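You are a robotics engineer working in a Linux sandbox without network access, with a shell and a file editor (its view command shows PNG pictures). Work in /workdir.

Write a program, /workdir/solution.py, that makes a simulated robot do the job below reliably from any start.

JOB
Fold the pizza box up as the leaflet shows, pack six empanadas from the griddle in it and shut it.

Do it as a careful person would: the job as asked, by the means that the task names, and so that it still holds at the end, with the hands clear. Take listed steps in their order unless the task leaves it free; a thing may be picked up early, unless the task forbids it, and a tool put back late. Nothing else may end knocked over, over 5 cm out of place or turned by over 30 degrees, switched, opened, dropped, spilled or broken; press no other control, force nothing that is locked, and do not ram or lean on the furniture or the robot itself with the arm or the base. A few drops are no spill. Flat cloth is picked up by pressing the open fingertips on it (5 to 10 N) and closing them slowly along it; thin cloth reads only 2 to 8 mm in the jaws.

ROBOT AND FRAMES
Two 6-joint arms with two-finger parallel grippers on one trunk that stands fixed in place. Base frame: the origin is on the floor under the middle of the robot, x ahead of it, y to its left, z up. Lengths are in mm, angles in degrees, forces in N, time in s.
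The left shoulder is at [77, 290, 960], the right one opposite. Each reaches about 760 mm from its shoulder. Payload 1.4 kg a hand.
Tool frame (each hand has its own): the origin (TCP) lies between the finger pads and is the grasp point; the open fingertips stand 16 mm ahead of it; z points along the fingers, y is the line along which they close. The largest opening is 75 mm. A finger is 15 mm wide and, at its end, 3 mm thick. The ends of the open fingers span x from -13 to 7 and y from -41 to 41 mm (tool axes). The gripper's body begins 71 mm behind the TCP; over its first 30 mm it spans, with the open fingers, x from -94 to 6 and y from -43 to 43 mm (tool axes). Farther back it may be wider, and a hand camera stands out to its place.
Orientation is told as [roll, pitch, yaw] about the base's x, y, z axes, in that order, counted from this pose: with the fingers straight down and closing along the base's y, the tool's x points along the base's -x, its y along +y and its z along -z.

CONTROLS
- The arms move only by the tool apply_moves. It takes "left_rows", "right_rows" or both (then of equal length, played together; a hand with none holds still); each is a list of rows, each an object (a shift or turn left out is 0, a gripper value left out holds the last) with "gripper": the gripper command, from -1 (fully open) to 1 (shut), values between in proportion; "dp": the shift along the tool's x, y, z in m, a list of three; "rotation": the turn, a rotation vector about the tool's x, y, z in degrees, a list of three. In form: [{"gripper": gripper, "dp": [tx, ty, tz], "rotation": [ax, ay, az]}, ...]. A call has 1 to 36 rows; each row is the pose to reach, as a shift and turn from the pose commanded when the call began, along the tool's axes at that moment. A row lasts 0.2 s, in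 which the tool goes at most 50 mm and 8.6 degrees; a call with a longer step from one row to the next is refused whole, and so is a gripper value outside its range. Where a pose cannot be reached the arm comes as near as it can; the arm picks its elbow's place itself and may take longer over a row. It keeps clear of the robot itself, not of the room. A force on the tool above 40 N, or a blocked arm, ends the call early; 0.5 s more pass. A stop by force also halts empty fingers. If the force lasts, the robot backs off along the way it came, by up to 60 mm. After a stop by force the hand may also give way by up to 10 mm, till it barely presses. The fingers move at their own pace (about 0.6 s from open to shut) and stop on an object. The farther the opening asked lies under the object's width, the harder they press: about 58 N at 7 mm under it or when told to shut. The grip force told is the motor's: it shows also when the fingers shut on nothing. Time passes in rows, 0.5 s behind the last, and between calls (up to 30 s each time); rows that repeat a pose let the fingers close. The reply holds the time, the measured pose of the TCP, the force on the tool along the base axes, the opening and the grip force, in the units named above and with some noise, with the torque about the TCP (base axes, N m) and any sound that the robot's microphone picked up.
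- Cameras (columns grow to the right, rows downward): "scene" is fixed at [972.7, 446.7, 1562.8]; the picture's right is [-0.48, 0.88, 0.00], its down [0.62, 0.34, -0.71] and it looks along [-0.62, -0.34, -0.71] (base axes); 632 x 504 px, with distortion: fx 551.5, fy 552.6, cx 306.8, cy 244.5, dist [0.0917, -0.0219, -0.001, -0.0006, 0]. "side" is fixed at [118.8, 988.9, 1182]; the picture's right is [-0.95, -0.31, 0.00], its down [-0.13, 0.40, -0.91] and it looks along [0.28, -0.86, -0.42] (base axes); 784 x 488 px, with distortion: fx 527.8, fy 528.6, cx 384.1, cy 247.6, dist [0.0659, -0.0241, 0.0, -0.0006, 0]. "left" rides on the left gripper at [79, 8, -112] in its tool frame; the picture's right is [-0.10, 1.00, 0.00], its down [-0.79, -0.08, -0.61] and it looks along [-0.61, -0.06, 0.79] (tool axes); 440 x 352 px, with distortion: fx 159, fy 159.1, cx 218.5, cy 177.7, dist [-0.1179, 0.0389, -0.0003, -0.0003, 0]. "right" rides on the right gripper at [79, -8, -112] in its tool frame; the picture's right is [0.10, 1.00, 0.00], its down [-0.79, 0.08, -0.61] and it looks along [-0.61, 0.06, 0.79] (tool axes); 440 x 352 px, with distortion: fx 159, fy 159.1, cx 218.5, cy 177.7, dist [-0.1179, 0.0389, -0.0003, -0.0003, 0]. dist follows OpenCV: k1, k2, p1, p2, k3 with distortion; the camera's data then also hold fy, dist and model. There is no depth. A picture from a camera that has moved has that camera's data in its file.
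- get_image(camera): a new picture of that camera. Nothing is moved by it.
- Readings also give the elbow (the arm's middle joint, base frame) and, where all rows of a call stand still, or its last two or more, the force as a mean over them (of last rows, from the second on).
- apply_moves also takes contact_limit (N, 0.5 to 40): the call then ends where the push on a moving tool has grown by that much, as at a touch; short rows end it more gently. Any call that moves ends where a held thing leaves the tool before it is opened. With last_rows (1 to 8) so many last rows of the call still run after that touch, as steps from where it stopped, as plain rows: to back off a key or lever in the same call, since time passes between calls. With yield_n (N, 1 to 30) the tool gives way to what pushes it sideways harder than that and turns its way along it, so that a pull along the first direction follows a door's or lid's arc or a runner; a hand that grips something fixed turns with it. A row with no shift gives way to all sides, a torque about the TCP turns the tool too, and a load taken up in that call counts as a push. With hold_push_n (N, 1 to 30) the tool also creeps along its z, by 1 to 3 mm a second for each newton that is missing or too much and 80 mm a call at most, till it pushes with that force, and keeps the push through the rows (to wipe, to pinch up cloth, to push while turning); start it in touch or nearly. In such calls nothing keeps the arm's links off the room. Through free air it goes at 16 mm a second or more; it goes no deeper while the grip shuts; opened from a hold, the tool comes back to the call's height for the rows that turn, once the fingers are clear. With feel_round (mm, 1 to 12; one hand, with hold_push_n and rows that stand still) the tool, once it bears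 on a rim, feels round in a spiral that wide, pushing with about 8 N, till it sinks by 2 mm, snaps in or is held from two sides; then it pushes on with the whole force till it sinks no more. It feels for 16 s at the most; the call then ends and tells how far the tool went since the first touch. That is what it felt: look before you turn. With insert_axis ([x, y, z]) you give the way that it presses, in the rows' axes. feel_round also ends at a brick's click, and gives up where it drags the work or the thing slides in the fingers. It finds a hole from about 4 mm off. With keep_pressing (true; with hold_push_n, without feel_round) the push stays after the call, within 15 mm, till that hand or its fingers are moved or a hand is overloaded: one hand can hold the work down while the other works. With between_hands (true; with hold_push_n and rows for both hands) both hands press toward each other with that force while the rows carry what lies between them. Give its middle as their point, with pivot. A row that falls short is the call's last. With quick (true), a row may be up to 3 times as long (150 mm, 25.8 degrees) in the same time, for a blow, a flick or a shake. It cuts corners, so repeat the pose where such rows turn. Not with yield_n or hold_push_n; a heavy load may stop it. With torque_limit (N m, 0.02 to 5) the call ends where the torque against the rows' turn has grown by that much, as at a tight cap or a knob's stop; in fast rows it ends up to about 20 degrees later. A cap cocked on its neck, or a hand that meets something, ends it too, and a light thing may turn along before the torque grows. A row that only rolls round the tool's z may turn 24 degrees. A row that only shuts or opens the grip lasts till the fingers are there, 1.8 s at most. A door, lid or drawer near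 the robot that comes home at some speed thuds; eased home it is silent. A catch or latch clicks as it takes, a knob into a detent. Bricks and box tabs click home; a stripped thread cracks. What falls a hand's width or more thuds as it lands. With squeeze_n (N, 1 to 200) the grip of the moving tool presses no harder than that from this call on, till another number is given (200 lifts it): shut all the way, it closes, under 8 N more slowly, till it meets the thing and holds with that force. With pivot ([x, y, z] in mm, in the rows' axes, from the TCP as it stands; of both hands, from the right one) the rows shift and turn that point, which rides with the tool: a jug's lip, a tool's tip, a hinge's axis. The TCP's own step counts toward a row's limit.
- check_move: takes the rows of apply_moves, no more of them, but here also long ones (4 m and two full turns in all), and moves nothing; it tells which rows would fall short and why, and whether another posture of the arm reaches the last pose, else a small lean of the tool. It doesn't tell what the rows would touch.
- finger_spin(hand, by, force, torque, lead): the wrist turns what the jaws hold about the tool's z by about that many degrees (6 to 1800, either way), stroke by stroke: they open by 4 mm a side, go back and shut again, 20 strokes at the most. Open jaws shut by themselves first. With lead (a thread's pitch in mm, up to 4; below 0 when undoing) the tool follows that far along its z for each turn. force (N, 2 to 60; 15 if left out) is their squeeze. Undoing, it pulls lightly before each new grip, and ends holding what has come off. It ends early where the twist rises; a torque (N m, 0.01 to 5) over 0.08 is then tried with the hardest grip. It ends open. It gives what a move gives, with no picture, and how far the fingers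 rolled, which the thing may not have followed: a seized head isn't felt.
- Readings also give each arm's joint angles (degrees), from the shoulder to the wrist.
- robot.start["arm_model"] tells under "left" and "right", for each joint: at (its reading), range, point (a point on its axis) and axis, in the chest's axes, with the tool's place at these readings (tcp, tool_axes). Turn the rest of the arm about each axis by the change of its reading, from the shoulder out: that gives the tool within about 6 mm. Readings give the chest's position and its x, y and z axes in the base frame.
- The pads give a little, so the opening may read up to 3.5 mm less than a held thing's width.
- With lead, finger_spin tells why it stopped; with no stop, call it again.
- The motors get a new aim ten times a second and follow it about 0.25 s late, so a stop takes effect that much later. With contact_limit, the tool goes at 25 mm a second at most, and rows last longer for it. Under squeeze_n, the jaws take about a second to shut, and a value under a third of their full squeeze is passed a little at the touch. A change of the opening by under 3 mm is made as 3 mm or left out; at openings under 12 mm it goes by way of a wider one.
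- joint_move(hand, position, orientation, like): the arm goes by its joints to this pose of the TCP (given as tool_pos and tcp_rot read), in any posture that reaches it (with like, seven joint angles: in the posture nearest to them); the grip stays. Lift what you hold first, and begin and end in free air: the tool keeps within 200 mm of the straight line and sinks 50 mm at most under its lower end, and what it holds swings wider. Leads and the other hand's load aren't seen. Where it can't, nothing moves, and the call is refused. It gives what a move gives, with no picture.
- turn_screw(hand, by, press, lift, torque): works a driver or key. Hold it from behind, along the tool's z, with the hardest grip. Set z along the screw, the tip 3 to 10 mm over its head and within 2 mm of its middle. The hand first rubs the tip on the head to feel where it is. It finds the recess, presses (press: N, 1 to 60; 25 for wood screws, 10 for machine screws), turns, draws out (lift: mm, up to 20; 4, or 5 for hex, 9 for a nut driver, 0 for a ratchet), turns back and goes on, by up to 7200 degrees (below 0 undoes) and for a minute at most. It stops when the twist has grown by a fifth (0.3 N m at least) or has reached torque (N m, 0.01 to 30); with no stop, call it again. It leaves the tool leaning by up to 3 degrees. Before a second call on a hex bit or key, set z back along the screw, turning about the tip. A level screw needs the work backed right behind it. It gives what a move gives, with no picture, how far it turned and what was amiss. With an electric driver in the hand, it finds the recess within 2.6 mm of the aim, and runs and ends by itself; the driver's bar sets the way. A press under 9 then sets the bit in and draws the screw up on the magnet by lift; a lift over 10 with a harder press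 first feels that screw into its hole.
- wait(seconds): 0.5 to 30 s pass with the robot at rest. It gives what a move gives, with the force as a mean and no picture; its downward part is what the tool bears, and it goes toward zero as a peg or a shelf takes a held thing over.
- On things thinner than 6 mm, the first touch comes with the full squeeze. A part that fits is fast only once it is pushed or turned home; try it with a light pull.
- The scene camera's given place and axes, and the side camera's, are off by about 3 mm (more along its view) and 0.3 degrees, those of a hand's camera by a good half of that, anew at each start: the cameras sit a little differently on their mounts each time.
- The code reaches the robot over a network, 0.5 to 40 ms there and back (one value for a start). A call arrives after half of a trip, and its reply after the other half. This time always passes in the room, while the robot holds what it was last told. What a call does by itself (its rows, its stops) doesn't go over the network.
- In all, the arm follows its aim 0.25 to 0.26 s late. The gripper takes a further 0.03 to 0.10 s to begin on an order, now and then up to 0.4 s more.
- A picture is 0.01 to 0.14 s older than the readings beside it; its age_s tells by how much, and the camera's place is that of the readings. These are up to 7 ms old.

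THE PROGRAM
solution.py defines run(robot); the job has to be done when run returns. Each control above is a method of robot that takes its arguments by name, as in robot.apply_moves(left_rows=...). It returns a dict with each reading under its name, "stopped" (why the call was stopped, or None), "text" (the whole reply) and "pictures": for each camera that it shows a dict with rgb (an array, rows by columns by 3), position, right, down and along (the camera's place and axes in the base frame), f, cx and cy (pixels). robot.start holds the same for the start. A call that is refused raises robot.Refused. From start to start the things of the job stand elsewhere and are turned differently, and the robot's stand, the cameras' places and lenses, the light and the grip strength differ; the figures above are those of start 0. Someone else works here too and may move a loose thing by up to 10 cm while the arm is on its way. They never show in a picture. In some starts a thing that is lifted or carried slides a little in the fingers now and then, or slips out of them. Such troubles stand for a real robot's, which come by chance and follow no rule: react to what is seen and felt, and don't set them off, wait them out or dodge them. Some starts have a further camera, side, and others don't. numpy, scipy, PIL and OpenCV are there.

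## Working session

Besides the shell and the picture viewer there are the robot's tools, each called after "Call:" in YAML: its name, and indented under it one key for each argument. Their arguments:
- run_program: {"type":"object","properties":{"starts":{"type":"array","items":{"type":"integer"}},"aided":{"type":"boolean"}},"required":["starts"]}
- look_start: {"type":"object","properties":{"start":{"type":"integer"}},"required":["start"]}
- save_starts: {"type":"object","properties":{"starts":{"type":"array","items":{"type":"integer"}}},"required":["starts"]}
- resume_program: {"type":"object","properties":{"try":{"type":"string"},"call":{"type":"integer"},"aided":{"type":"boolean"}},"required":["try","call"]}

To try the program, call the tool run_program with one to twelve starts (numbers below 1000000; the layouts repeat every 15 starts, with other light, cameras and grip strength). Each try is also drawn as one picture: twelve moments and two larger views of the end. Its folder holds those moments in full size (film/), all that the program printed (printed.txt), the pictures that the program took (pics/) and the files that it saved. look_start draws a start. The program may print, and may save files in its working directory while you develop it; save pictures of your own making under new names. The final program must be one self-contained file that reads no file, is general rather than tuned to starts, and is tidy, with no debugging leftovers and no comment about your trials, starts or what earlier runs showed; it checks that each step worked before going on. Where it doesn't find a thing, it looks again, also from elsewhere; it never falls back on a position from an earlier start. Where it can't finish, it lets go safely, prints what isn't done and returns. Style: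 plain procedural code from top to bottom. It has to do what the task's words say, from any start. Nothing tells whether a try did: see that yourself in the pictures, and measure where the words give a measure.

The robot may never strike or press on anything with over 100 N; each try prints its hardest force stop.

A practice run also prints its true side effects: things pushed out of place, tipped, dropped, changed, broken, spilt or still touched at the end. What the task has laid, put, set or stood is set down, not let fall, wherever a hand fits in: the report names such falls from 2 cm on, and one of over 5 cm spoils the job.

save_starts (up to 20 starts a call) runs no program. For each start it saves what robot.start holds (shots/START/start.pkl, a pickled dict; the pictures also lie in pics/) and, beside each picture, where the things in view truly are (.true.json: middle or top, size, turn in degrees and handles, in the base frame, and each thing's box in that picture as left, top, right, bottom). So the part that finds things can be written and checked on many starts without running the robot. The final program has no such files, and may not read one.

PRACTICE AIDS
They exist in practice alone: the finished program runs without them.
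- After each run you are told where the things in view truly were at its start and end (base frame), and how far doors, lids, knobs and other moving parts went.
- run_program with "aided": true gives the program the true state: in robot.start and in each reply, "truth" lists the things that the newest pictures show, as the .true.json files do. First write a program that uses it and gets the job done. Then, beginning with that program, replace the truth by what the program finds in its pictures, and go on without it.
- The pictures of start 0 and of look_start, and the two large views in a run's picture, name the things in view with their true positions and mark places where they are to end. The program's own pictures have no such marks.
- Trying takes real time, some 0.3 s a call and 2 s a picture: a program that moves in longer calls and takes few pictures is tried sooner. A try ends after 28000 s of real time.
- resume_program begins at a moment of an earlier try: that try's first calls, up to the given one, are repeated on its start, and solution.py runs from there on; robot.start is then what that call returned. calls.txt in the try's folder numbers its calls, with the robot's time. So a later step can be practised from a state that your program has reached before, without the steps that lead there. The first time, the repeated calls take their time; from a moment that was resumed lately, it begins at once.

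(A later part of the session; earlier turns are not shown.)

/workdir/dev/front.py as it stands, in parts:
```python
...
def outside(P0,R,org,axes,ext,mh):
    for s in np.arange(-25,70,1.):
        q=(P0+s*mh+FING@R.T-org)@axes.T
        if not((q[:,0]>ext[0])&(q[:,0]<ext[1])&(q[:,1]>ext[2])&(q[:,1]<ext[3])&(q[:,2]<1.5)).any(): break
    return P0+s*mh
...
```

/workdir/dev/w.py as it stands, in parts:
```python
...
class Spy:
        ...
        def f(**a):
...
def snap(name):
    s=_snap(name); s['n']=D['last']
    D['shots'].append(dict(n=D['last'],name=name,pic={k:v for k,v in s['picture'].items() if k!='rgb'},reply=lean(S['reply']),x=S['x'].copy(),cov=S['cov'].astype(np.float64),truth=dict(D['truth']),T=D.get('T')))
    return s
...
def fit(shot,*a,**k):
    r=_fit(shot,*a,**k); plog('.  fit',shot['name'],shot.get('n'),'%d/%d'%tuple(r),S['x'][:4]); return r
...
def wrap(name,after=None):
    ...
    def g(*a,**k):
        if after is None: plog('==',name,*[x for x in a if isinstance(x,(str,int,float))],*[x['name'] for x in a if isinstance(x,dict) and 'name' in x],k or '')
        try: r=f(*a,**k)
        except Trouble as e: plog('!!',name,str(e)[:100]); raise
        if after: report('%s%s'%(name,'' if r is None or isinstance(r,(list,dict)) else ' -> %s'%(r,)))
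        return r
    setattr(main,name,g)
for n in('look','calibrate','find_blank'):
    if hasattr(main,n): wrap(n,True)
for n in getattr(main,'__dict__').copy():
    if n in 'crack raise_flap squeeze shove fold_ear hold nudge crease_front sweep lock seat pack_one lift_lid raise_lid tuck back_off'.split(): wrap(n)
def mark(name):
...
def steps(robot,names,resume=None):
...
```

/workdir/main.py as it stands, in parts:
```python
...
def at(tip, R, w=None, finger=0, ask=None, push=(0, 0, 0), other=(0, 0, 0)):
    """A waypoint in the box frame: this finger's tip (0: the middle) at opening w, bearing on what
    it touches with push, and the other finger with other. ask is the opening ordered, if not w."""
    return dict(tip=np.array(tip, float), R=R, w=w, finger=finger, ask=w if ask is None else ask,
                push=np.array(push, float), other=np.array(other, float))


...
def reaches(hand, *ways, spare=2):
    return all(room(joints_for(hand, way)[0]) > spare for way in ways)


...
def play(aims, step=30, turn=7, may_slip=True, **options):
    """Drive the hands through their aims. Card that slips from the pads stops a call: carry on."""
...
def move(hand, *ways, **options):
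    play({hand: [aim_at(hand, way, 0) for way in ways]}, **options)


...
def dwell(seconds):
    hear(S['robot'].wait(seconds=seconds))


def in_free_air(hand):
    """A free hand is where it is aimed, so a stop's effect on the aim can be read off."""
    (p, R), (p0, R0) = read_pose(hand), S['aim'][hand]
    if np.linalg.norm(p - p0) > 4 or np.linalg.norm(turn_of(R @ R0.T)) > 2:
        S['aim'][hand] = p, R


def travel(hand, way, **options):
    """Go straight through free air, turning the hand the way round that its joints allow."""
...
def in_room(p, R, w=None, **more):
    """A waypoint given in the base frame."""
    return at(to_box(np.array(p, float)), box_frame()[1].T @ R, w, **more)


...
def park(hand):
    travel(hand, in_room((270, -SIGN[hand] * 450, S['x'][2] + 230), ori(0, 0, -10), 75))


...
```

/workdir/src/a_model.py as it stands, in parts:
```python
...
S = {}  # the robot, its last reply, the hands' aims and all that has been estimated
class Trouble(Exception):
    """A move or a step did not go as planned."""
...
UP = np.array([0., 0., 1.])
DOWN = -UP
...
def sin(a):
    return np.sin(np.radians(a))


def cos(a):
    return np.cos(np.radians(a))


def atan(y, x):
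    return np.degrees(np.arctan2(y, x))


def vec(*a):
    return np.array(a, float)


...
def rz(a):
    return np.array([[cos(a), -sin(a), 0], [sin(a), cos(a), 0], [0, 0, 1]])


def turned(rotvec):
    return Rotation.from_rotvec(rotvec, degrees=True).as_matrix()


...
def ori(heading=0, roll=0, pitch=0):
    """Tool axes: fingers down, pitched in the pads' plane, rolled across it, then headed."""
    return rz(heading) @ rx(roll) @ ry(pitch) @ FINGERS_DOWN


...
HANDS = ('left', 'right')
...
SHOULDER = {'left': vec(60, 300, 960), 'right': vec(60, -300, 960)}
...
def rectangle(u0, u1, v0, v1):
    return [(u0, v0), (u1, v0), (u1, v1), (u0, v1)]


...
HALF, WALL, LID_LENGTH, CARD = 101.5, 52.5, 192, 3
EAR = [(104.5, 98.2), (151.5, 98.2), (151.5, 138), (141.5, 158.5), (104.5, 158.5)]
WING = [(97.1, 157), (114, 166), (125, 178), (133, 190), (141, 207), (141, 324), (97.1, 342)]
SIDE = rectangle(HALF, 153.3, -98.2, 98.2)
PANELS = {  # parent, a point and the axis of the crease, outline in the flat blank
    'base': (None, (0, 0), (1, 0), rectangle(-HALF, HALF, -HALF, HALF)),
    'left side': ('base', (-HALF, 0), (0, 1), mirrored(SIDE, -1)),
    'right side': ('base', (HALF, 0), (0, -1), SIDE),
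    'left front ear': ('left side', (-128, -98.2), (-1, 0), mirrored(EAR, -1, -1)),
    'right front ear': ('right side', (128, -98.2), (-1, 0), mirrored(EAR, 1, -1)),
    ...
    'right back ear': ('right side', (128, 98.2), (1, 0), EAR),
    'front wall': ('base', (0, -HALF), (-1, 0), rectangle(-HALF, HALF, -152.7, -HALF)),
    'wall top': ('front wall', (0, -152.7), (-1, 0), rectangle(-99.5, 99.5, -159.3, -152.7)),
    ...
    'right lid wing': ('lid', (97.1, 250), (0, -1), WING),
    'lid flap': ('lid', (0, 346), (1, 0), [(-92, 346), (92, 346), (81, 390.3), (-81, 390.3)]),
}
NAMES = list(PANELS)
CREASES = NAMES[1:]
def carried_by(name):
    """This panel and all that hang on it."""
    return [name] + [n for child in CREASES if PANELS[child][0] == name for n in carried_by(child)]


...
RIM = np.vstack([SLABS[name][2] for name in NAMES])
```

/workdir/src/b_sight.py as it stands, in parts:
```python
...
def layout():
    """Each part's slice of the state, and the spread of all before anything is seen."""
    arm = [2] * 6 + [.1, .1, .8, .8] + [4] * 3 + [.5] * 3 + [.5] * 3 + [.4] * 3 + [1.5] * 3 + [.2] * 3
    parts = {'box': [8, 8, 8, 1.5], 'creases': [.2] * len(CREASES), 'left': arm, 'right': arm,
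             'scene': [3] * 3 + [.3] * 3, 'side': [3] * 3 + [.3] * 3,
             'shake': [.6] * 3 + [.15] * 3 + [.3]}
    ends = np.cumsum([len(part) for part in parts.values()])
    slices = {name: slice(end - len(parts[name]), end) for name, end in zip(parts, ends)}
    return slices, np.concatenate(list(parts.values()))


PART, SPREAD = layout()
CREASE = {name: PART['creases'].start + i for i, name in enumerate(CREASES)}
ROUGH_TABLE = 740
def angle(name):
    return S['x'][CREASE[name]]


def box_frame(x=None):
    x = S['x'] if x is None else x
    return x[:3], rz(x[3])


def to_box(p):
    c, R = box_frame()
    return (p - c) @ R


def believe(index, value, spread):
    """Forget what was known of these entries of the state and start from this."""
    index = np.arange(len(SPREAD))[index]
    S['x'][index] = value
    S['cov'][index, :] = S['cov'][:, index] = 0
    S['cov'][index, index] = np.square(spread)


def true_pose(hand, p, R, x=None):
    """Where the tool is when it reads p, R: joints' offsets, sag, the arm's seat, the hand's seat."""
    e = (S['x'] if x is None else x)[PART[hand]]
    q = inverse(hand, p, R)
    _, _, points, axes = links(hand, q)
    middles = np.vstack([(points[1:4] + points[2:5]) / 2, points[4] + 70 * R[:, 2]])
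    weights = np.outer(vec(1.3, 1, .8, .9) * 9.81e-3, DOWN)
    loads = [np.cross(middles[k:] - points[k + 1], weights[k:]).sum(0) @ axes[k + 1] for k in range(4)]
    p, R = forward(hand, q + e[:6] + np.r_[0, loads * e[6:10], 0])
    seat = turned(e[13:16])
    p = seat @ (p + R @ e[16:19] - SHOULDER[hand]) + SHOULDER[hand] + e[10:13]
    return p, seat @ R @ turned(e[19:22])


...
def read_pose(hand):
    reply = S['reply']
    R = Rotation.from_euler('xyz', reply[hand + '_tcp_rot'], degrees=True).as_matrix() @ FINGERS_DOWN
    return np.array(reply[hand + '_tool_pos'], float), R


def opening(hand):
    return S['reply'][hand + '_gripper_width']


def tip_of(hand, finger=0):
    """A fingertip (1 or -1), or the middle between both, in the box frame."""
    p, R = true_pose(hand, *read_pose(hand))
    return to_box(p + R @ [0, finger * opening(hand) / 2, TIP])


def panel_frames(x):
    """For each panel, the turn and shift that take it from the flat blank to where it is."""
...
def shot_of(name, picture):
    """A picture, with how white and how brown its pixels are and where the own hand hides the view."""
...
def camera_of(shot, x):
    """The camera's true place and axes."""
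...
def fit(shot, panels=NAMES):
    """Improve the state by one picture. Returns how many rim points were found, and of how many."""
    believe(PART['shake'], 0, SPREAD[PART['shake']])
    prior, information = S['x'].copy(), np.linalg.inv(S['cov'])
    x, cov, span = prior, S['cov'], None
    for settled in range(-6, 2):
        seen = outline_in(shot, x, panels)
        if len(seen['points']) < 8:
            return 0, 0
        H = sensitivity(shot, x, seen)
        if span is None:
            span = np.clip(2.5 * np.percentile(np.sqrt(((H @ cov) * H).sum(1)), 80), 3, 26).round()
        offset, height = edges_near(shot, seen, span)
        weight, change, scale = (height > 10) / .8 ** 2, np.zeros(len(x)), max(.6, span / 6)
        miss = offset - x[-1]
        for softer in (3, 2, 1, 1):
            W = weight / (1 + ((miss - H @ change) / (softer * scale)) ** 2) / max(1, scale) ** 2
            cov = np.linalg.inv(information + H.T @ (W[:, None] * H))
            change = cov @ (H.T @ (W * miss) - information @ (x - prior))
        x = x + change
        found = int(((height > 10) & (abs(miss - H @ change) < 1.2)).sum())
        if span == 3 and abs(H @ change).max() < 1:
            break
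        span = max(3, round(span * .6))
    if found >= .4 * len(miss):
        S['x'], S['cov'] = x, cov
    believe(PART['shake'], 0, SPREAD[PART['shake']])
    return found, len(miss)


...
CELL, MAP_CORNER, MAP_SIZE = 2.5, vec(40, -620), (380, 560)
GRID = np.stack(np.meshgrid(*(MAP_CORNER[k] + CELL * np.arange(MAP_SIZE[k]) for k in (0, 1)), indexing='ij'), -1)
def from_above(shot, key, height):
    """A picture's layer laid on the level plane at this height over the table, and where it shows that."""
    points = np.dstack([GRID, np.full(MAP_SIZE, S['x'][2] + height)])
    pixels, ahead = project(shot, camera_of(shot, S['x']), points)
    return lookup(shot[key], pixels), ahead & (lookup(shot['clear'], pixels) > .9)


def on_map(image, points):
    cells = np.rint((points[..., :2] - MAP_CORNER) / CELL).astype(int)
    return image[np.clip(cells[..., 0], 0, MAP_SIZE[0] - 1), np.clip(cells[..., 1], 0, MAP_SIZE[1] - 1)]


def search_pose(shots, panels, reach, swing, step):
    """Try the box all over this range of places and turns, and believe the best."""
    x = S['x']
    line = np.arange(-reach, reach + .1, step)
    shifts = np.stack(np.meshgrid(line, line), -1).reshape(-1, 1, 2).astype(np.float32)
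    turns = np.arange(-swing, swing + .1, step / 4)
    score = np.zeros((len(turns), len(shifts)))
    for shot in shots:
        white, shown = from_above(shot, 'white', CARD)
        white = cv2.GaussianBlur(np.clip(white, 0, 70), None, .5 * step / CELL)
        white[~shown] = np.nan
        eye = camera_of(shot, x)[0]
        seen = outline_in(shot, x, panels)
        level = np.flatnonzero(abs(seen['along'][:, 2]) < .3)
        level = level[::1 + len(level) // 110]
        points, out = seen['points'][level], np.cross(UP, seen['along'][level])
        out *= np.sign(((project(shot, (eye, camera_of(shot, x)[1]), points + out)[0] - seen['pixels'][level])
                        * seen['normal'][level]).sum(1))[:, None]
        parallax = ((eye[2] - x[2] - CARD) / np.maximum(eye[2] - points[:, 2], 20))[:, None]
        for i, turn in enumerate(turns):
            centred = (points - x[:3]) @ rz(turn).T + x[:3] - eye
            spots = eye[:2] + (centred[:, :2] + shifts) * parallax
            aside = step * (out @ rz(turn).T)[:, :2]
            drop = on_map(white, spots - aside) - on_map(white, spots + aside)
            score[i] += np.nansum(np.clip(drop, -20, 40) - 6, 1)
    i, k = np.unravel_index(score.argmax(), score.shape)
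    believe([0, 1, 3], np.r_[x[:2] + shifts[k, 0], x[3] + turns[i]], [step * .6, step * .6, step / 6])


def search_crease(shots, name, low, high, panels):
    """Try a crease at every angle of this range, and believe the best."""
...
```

View /workdir/dev/out/a.png

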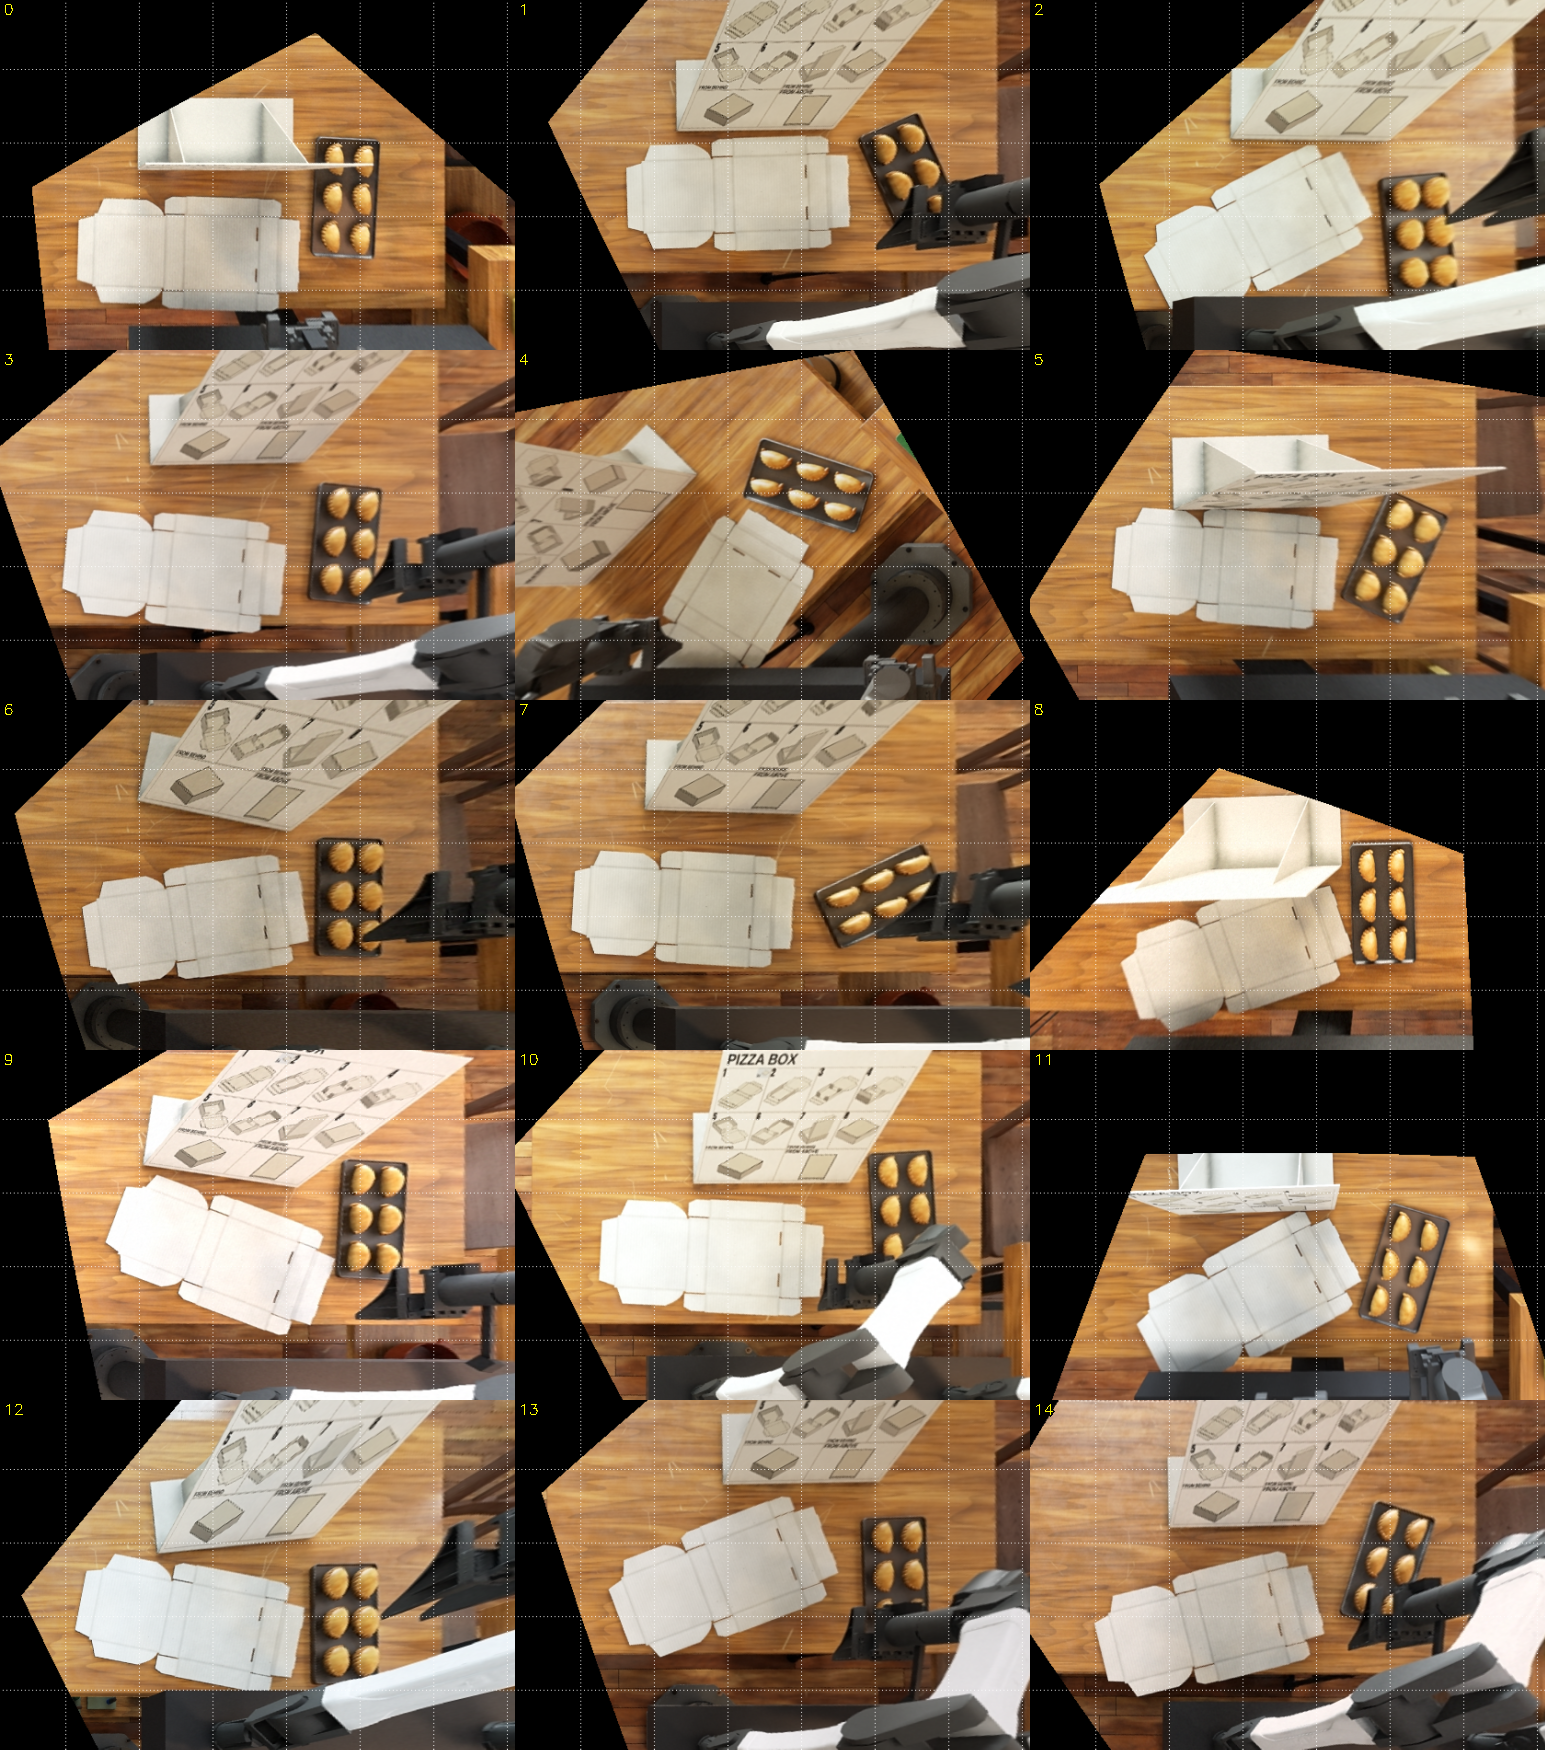

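```bash
cd /workdir; python3 - <<'E'
import re
def sub(f,a,b):
    s=open(f).read(); assert a in s,(f,a); open(f,'w').write(s.replace(a,b))
sub('src/a_model.py',"(114, 166)","(113.6, 166.6)")
sub('src/a_model.py',"rectangle(-HALF, HALF, -152.7, -HALF)","rectangle(-102.7, 102.7, -152.7, -HALF)")
sub('src/a_model.py',"[(-92, 346), (92, 346)","[(-93, 346), (93, 346)")
sub('src/b_sight.py',"    arm = [2] * 6 + [.1, .1, .8, .8] + [4] * 3 + [.5] * 3 + [.5] * 3 + [.4] * 3 + [1.5] * 3 + [.2] * 3",
 "    arm = [2] * 6 + [.1, .1, .8, .8] + [4] * 3 + [.5] * 3 + [1.3] * 3 + [.2] * 3")
sub('src/b_sight.py','''    p = seat @ (p + R @ e[16:19] - SHOULDER[hand]) + SHOULDER[hand] + e[10:13]
    return p, seat @ R @ turned(e[19:22])''','''    return seat @ (p - SHOULDER[hand]) + SHOULDER[hand] + e[10:13], seat @ R''')
sub('src/b_sight.py',"joints' offsets, sag, the arm's seat, the hand's seat.","from the joints' offsets, their sag and the arm's seat.")
sub('src/b_sight.py',"        miss = offset - x[-1]","        miss = offset + .3 - x[-1]")
sub('src/b_sight.py','''    i, k = np.unravel_index(score.argmax(), score.shape)
''','''    score -= 40 * (np.linalg.norm(shifts[:, 0], axis=1) / reach + abs(turns)[:, None] / swing)
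    i, k = np.unravel_index(score.argmax(), score.shape)
''')
sub('src/b_sight.py','''        level = level[::1 + len(level) // 110]
''','''        level = level[::1 + len(level) // 110]
        if len(level) == 0:
            continue
''')
E
cat > src/d_survey.py <<'E'


# ---------------------------------------------------------------- looking

def note_clear_table(shot):
    """Count for each spot of the table how often it was seen, and how often as bare wood."""
    brown, shown = from_above(shot, 'brown', 0)
    eye = camera_of(shot, S['x'])[0]
    shown &= np.linalg.norm(GRID - eye[:2], axis=-1) < 1.5 * (eye[2] - S['x'][2])
    card = np.zeros(MAP_SIZE, np.uint8)
    for name, (R, t) in panel_frames(S['x']).items():
        corners = np.c_[PANELS[name][3], np.zeros(len(PANELS[name][3]))] @ R.T + t
        cv2.fillConvexPoly(card, np.rint((corners[:, 1::-1] - MAP_CORNER[::-1]) / CELL).astype(np.int32), 1)
    S['seen'] += shown
    S['bare'] += shown & ((brown > .36) | (cv2.dilate(card, np.ones((5, 5))) > 0))


def find_blank():
    """Search the first pictures for the flat blank, and look again if they don't show it."""
    shots = [shot_of(name, picture) for name, picture in S['reply']['pictures'].items()]
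    S['fixed'] = [shot['name'] for shot in shots if shot['name'] not in HANDS]
    for attempt in range(3):
        fixed = [shot for shot in shots if shot['name'] in S['fixed']]
        believe(slice(0, 4), (420, 150, ROUGH_TABLE, 0), SPREAD[:4])
        search_pose(fixed + shots[-1:] * (attempt > 0), NAMES, 240, 90, 12)
        search_pose(fixed, NAMES, 16, 5, 4)
        found, of = np.sum([fit(shot) for shot in fixed], 0)
        if found > max(120, .45 * of):
            for shot in shots:
                if shot['name'] in HANDS:
                    fit(shot)
                note_clear_table(shot)
            S['near edge'] = outline_on_table()[:, 0].min()
            return
        travel('left', in_room((300, 200 + 150 * attempt, ROUGH_TABLE + 280), ori(), 75))
        shots = [snap(name) for name in S['fixed'] + ['left']]
    raise Trouble('the flat box was not found')


def outline_on_table():
    frames, panel = panel_frames(S['x']), RIM[::6, 6].astype(int)
    return np.array([frames[NAMES[k]][0] @ p + frames[NAMES[k]][1] for k, p in zip(panel, RIM[::6, :3])])


def recognise(shots, loose, reach):
    """Find the box within reach of where it is believed, and each loose crease within its range."""
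    x, cov = S['x'].copy(), S['cov'].copy()
    for name in CREASES:
        cov[CREASE[name], CREASE[name]] += 3 ** 2 if angle(name) > 4 else .2 ** 2
    S['cov'] = cov.copy()
    firm = [name for name in NAMES if not any(name in carried_by(crease) for crease in loose)]
    if reach > 50:
        search_pose(shots, firm, reach, 36, 10)
    search_pose(shots, firm, min(reach, 50), min(reach, 50) / 4, 4)
    for shot in shots:
        fit(shot, firm)
    for name, (low, high) in loose.items():
        later = list(loose)[list(loose).index(name) + 1:]
        search_crease(shots, name, low, high,
                      [n for n in carried_by(name) if not any(n in carried_by(crease) for crease in later)])
    guess, index = S['x'], [0, 1, 3] + [CREASE[name] for name in loose]
    S['x'], S['cov'] = x.copy(), cov.copy()
    believe(index, guess[index], [3, 3, 1] + [3] * len(loose))
    found, of = np.sum([fit(shot) for shot in shots], 0)
    if found > max(60, .55 * of):
        return True
    S['x'], S['cov'] = x, cov
    return False


def look(hand, views, loose={}, reach=30):
    """Look at the box from these places. If it is not where it was, look from higher up and search."""
    shots = []
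    for view in views:
        if reaches(hand, view):
            travel(hand, view)
            shots.append(snap(hand))
    if shots and recognise(shots, loose, reach):
        return
    for attempt in range(2):
        p, R = read_pose(hand)
        above = in_room((min(p[0], 400), p[1], max(p[2], S['x'][2] + 170 + 40 * attempt)), R)
        if reaches(hand, above):
            travel(hand, above)
        shots = shots[-2:] + [snap(name) for name in [hand] + S['fixed']]
        if recognise(shots[-1 - len(S['fixed']):], loose, 130) or recognise(shots, loose, 130):
            return
    raise Trouble('the box was lost from sight')


def calibrate(hand, views):
    """Look at the box from many postures, so that the arm's errors become known."""
    good = 0
    for view in views:
        if reaches(hand, view):
            travel(hand, view)
            shot = snap(hand)
            found, of = fit(shot)
            if found < .5 * of:
                look(hand, [view])
            elif hand == 'left':
                note_clear_table(shot)
            good += found > max(40, .6 * of)
    if good < 4:
        raise Trouble('the %s hand does not see the box well' % hand)


def views_over_blank():
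    c, B = box_frame()
    for v, z, heading, roll, pitch in (
            (0, 150, 0, 0, 0), (-120, 100, 0, 0, -20), (-60, 100, -55, 0, -20), (-130, 110, -90, 0, 0),
            (40, 100, -90, 25, -5), (100, 100, -90, -25, 0), (260, 90, -80, 0, -5), (330, 110, -30, 0, -25),
            (350, 100, 0, 35, -20), (270, 100, 0, -35, -15), (330, 110, 60, 0, 0), (130, 100, 55, 0, -15),
            (130, 90, 0, 0, 0)):
        p = c + B @ vec(0, v, z)
        yield in_room((np.clip(p[0] + 40 * cos(heading) - 20, 330, 430), p[1], p[2]), ori(heading, roll, pitch), 75)


def views_from_front():
    for tip, R in (((0, -200, 160), ori(0, 0, -15)), ((-40, -160, 120), ori(-30, 0, -15)),
                   ((20, -140, 110), ori(0, 40, -28)), ((20, -120, 120), ori(0, 0, -30)),
                   ((0, -100, 120), ori(50, 0, -35)), ((-50, -130, 110), ori(90, 15, -20)),
                   ((-40, -170, 130), ori(90, -15, 0)), ((0, -260, 110), ori(20, -10, -10)),
                   ((90, -280, 110), ori(0, 15, -30)), ((-20, -300, 110), ori(10, 25, 0))):
        yield at(tip, R, 75)


def survey():
    """Learn the left arm's errors, and how far each spot of the table is from the leaflet and the griddle."""
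    calibrate('left', views_over_blank())
    taken = (S['bare'] < .3 * S['seen']) & ((GRID[..., 0] > 470) | ((GRID[..., 1] < 0) & (GRID[..., 0] > 320)))
    taken = cv2.morphologyEx(taken.astype(np.uint8), cv2.MORPH_OPEN, np.ones((5, 5)))
    taken = cv2.morphologyEx(taken, cv2.MORPH_CLOSE, np.ones((9, 9)))
    S['space'] = CELL * (cv2.distanceTransform(1 - taken, cv2.DIST_L2, 5) - cv2.distanceTransform(taken, cv2.DIST_L2, 5))
E
cat > src/e_flaps.py <<'E'


# ---------------------------------------------------------------- sliding the box about

def back_off(hand):
    """After a stop: let go and rise."""
    for _ in range(3):
        p, R = S['aim'][hand] = read_pose(hand)
        ask = min(75, opening(hand) + 25) if S['reply'][hand + '_grasp_force'] > 2 and opening(hand) > 1 else None
        rise = max(0, S['x'][2] + 110 - p[2]) * UP
        try:
            play({hand: [(p, R, ask, 0)] * 3 + [(p + rise, R, ask, 0)] * 2}, step=20)
            break
        except Trouble:
            continue
    in_free_air(hand)


def best_place(ideal, spread, zone=()):
    """The pose nearest the ideal at which the box, and the hands' zone beside it, are clear of other things."""
    points = np.vstack([to_box(outline_on_table())[:, :2], np.reshape(zone, (-1, 2))])
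    poses = ideal + np.stack(np.meshgrid(np.arange(-70, 41, 3), np.arange(-40, 41, 8), np.arange(-8, 9, 2)), -1).reshape(-1, 3)
    c, s = cos(poses[:, 2:]), sin(poses[:, 2:])
    spots = np.stack([poses[:, :1] + c * points[:, 0] - s * points[:, 1],
                      poses[:, 1:2] + s * points[:, 0] + c * points[:, 1]], -1)
    crowded = np.maximum(0, 10 - on_map(S['space'], spots).min(1))
    return poses[((((poses - ideal) / spread) ** 2).sum(1) + (crowded / 2) ** 2).argmin()]


def over_side(side, v=60):
    return [at((0, v + 30, 95), ori(-90), 40), at((side * HALF, v, 95), ori(-90), 40)]


def shove(side, goal):
    """Take the box by a side wall (1: right, -1: left) and slide it to the goal."""
    shift, turn = to_box(vec(*goal[:2], S['x'][2])), goal[2] - S['x'][3]
    P, R = vec(side * HALF, 60, 28), ori(-90)
    Q, A = shift + rz(turn) @ P, rz(turn) @ R
    travel('left', at(P + 70 * UP, R, 56), squeeze_n=30)
    move('left', at(P, R, 56), *[at(P, R, 3, ask=0)] * 5, step=20)
    if not 1 < opening('left') < 8:
        raise Trouble('the side wall is not in the jaws')
    move('left', *[at(Q, A, 3, ask=0)] * 3, *[at(Q, A, 40)] * 3, at(Q + 75 * UP, A, 40), step=15, turn=3)
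    S['x'][[0, 1, 3]] = goal


def bring_to(goal, slack=(10, 12, 3)):
    """Slide the box until it lies at the goal."""
    for attempt in range(5):
        if (abs(S['x'][[0, 1, 3]] - goal) <= slack).all():
            return
        sides = [s for s, name in ((1, 'right side'), (-1, 'left side')) if angle(name) > 55]
        side = min(sides, key=lambda s: abs(max(S['x'][0], goal[0]) + s * HALF - 420))
        try:
            shove(side, goal)
        except Trouble:
            back_off('left')
        look('left', over_side(side)[::-1], reach=40)
    raise Trouble('the box could not be slid to its place')


# ---------------------------------------------------------------- folding flaps up with the left hand

def flap(name, u, v, heading, length, outer):
    """A flap, the spot of its crease where it is worked, and the finger (1 or -1) that is outside."""
    return dict(name=name, hinge=vec(u, v, 0), out=rz(heading) @ vec(0, 1, 0), heading=heading,
                length=length, outer=outer)


SIDES = {1: flap('right side', HALF, 40, -90, 51.8, 1), -1: flap('left side', -HALF, 60, 90, 51.8, -1)}
WINGS = {1: flap('right lid wing', 97.1, 255, -90, 44, 1), -1: flap('left lid wing', -97.1, 255, 90, 44, -1)}
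LID_FLAP = flap('lid flap', 0, 346, 0, 44.3, 1)


def spot(f, out, z):
    return f['hinge'] + out * f['out'] + z * UP


def on_flap(f, fold, r):
    """The point of the flap's outer face that is r from the crease, at this fold."""
    return spot(f, r * cos(fold) + 1.5 * sin(fold), 1.5 + r * sin(fold) - 1.5 * cos(fold))


def rolled(f, roll):
    """Tool axes for the jaws across the crease, the hand leaning inward by roll."""
    return ori(f['heading'], roll) @ rz(90 - 90 * f['outer'])


def most_roll(f, wanted):
    for roll in range(int(wanted), 0, -2):
        if reaches('left', at(on_flap(f, 90 + roll, 20), rolled(f, roll), 3, f['outer']), spare=3):
            return roll
    return 0


def crack(f):
    """Pinch the flat flap between its edge and the panel behind its crease, and lever it up a little."""
    inner, out, length, fold = -f['outer'], f['out'], f['length'], angle(f['name'])
    edge = length * cos(fold)
    w = min(75, edge + 23)
    level = -atan(3, w)
    P, R = spot(f, edge + 7 - w, 3), rolled(f, level)
    travel('left', at(P + 67 * UP, rolled(f, 0), w, inner), squeeze_n=13)
    move('left', at(P + 10 * UP, R, w, inner), at(P, R, w, inner, push=3 * DOWN, other=3 * DOWN), step=12)
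    P = tip_of('left', inner)
    move('left', at(P, R, w, inner, push=18 * DOWN, other=3 * DOWN - 2 * out),
         at(P, R, w - 7, inner, ask=0, push=18 * DOWN, other=3 * DOWN - 4 * out))
    P, behind, ways = tip_of('left', inner), opening('left') - edge, []
    for t in range(3, 37, 3):
        x, z = behind + length * cos(max(t, fold)), length * sin(t)
        R = rolled(f, level + atan(z, x))
        ways.append(at(P, R, np.hypot(x, z), inner, ask=0, push=18 * DOWN, other=-4 * out))
    move('left', *ways, turn=8.5)
    move('left', at(P, R, 75, inner, push=5 * DOWN), at(P - 8 * out + 6 * UP, rolled(f, 15), 75, inner),
         at(P - 8 * out + 67 * UP, rolled(f, 0), 75, inner), turn=8)


def raise_flap(f, roll, seconds):
    """Shut the jaws on the lifted flap, which stands it up, and roll it over inward."""
    outer, length, fold = f['outer'], f['length'], angle(f['name'])
    depth = min(26, length * sin(fold) - 1)

    def gripping(t):
        w = (depth * cos(t) + 3) / sin(t)
        return on_flap(f, t, length) - depth * UP, rolled(f, 0), w, outer, w - 3 if t < 89 else 0

    P, R, w = gripping(fold)[:3]
    low, P, w = P[2] < 4, P + 8 * f['out'], min(75, w + 18)
    travel('left', at((*P[:2], 70), R, w, outer), squeeze_n=45)
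    R = rolled(f, -2.3 * low)
    move('left', at(P + 10 * UP, R, w, outer), at(P, R, w, outer, push=low * 3 * DOWN), step=15)
    ways = [at(*gripping(t), push=(6 if low else 2) * DOWN)
            for t in atan(depth, np.linspace(depth * cos(fold) / sin(fold), 0, 11))]
    move('left', *ways, ways[-1])
    r = length - depth
    ways = [at(on_flap(f, 90 + a, r), rolled(f, a), 3, outer, 0, 3 * DOWN) for a in np.linspace(0, most_roll(f, roll), 9)]
    if roll:
        move('left', *ways[1:], turn=8)
    if seconds:
        dwell(seconds)
    if roll:
        move('left', *ways[-2::-1], turn=8)
    move('left', *[at(spot(f, x, z), rolled(f, 0), 60) for x, z in ((10, r), (12, r), (20, 75))], step=20)


def squeeze(f, top):
    """Stand the inner fingertip on the panel and let the outer finger fold the flap far over."""
    inner, length, fold = -f['outer'], f['length'], angle(f['name'])
    P, most = spot(f, -min(50, 69 - length * cos(fold)), 3), min(32, most_roll(f, 36) - 4)
    R, ways = rolled(f, 5), []
    travel('left', at(P + 67 * UP, R, 75, inner), squeeze_n=14)
    move('left', at(P + 10 * UP, R, 75, inner), at(P - UP, R, 75, inner), at(P - UP, R, 75, inner, push=10 * DOWN), step=15)
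    for t in np.linspace(fold, top, 16):
        pad, edge = (on_flap(f, t, r) - P for r in (35, length))
        roll = min(atan(pad[2], pad @ f['out']), most, max(0, t - 45) * .7)
        across = f['out'] * cos(roll) + UP * sin(roll)
        force = (UP * cos(t) - f['out'] * sin(t)) * 5 * min(1, (t - fold) / 30)
        ways.append(at(P, rolled(f, roll), min(75, max(pad @ across, edge @ across)), inner,
                       push=10 * DOWN - force * [1, 1, 0], other=force))
    move('left', *ways, turn=8.5)
    dwell(6)
    R = rolled(f, 20)
    move('left', *[dict(way, push=10 * DOWN, other=0 * UP) for way in ways[-2:4:-2]],
         at(P, R, 75, inner, push=10 * DOWN), at(P, R, 75, inner), at(P + 75 * UP, rolled(f, 10), 75, inner), turn=8.5)


def look_at_flap(f, low=0, high=110):
    views = [at(spot(f, -110, 85), rolled(f, 0), 75), at(spot(f, 5, 75), rolled(f, 0), 75)]
    look('left', views, {f['name']: (low, high)}, 45)
    return angle(f['name'])


def workable(f):
    """Whether the left hand reaches this flap where it lies, with room beyond its edge."""
    edge = S['x'][:3] + box_frame()[1] @ spot(f, f['length'] + 10, 0)
    return (edge[0] > 215 and on_map(S['space'], edge) > 12
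            and reaches('left', at(spot(f, f['length'] + 8, 0), rolled(f, 0), 75, f['outer']), spare=14))


def fold_flap(f, enough, roll, top):
    """Work a flap up till it stays at this angle at least."""
    for attempt in range(12):
        fold = look_at_flap(f)
        if fold >= enough:
            return
        try:
            if fold < 8:
                crack(f)
            elif fold < 28:
                raise_flap(f, 0, 0)
            elif fold < 58:
                raise_flap(f, roll, 7)
            else:
                squeeze(f, top)
        except Trouble:
            back_off('left')
    raise Trouble('the %s does not stay up' % f['name'])


def place_for_flap(f):
    """A pose of the box at which this side or wing is within easy reach, on the table and in the clear."""
    zone = [spot(f, f['length'] + 15, 0)[:2] + (0, v) for v in (-40, 0, 40)]
    if f['out'][0] > 0:
        return best_place(vec(390, 207, 4), vec(20, 20, 4), zone)
    return best_place(vec(max(415, S['near edge'] + 160), 207, 0), vec(10, 25, 3), zone)


def fold_sides():
    first = 1 if workable(SIDES[1]) or not workable(SIDES[-1]) else -1
    fold_flap(SIDES[first], 78, 48, 140)
    bring_to(place_for_flap(SIDES[-first]), (15, 40, 6))
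    fold_flap(SIDES[-first], 78, 48, 140)
E
./build; cat > solution.py <<'E'
import sys; sys.path.insert(0,'/workdir/dev')
from w import *
def run(robot): steps(robot,['find_blank','survey','fold_sides'])
E
sed -i "s/for n in('look','calibrate','find_blank'):/for n in('look','calibrate','find_blank'):/; s/'crack raise_flap/'bring_to crack raise_flap/; s/\*\[x for x in a if isinstance(x,(str,int,float))\]/*[x for x in a if isinstance(x,(str,int,float)) or (isinstance(x,np.ndarray) and x.size<4)]/" dev/w.py; cat lg; python3 dev/t1.py | head -20
```

```text
#!/bin/bash
d=$(ls -d /workdir/runs/*/ | tail -1); echo $d; cut -c1-${2:-190} $d/log.txt | tail -${1:-60}
0 2.1 3.0 [-3.  -6.  -1.2] [-1.7 -1.7 -2.   0. ] [(277, 304), (231, 311), (133, 154), (75, 79)]
1 1.8 2.6 [-4.   3.  -1.4] [ 1.9 -1.4  0.4  0.2] [(271, 287), (303, 321), (147, 157), (84, 93)]
2 1.7 2.6 [  0.  -10.   -2.4] [-0.7 -0.1 -1.3 -0. ] [(267, 318), (251, 289), (118, 145), (102, 113)]
3 1.5 2.4 [-5.  10.  -0.6] [-6.5  1.1 -0.4 -0.3] [(262, 288), (280, 311), (160, 169), (86, 90)]
4 1.7 2.5 [ 5.  13.   1.3] [ 1.6  5.7  1.  -0.3] [(183, 300), (240, 313), (115, 128), (64, 92)]
5 1.5 2.1 [-2.  -3.   1.7] [ 0.  -1.1  2.   0.2] [(257, 288), (278, 309), (173, 179), (149, 161)]
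6 1.4 2.2 [-12.    6.    0.6] [-3.9  3.4 -0.7 -0.1] [(279, 289), (203, 295), (154, 166), (124, 127)]
7 1.3 2.0 [-1.   1.   0.3] [-0.2  0.2 -2.1 -0.1] [(270, 287), (258, 282), (157, 166), (110, 112)]
8 1.6 2.4 [-10.   -2.   -0.7] [-2.3  3.1  1.8 -0.1] [(234, 309), (195, 303), (127, 151), (124, 131)]
9 1.9 2.7 [-3.  -4.  -0.7] [-6.  -3.9 -2.7 -0.3] [(272, 296), (209, 288), (162, 173), (103, 111)]
10 1.3 1.9 [ -8.  -13.   -0.3] [-2.9 -3.5  1.4 -0.2] [(270, 287), (244, 287), (141, 153), (53, 58)]
11 1.6 2.4 [-3.  -8.  -0.4] [ 0.3 -1.  -1.4 -0.1] [(237, 302), (218, 311), (141, 165), (114, 124)]
12 1.6 2.6 [-2.   1.   1.9] [-5.7  3.4 -0.1 -0.1] [(255, 296), (283, 303), (156, 193), (148, 157)]
13 1.6 2.4 [ 6.  -5.   0.6] [ 1.2 -0.1  0.5  0.1] [(277, 287), (280, 295), (112, 130), (104, 110)]
14 1.7 2.5 [-2.   1.   0.9] [-2.3 -2.   0.9 -0.2] [(267, 287), (291, 302), (147, 152), (95, 103)]
```

```bash
cd /workdir; python3 - <<'E'
s=open('src/d_survey.py').read()
s=s.replace("    calibrate('left', views_over_blank())\n","    park('right')\n    calibrate('left', views_over_blank())\n")
open('src/d_survey.py','w').write(s)
E
./build
cat > sm <<'E'
#!/bin/bash
# sm RUN [pattern] [width]: summary lines of all starts of a run number range
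for d in $(ls -d /workdir/runs/$1*/); do echo "#### $(basename $d)"; grep -E "${2:-^(>>|==|!!|MARK)}" $d/log.txt | cut -c1-${3:-170} | tail -${4:-200}; done
E
chmod +x sm
```

```text
(no output)
```

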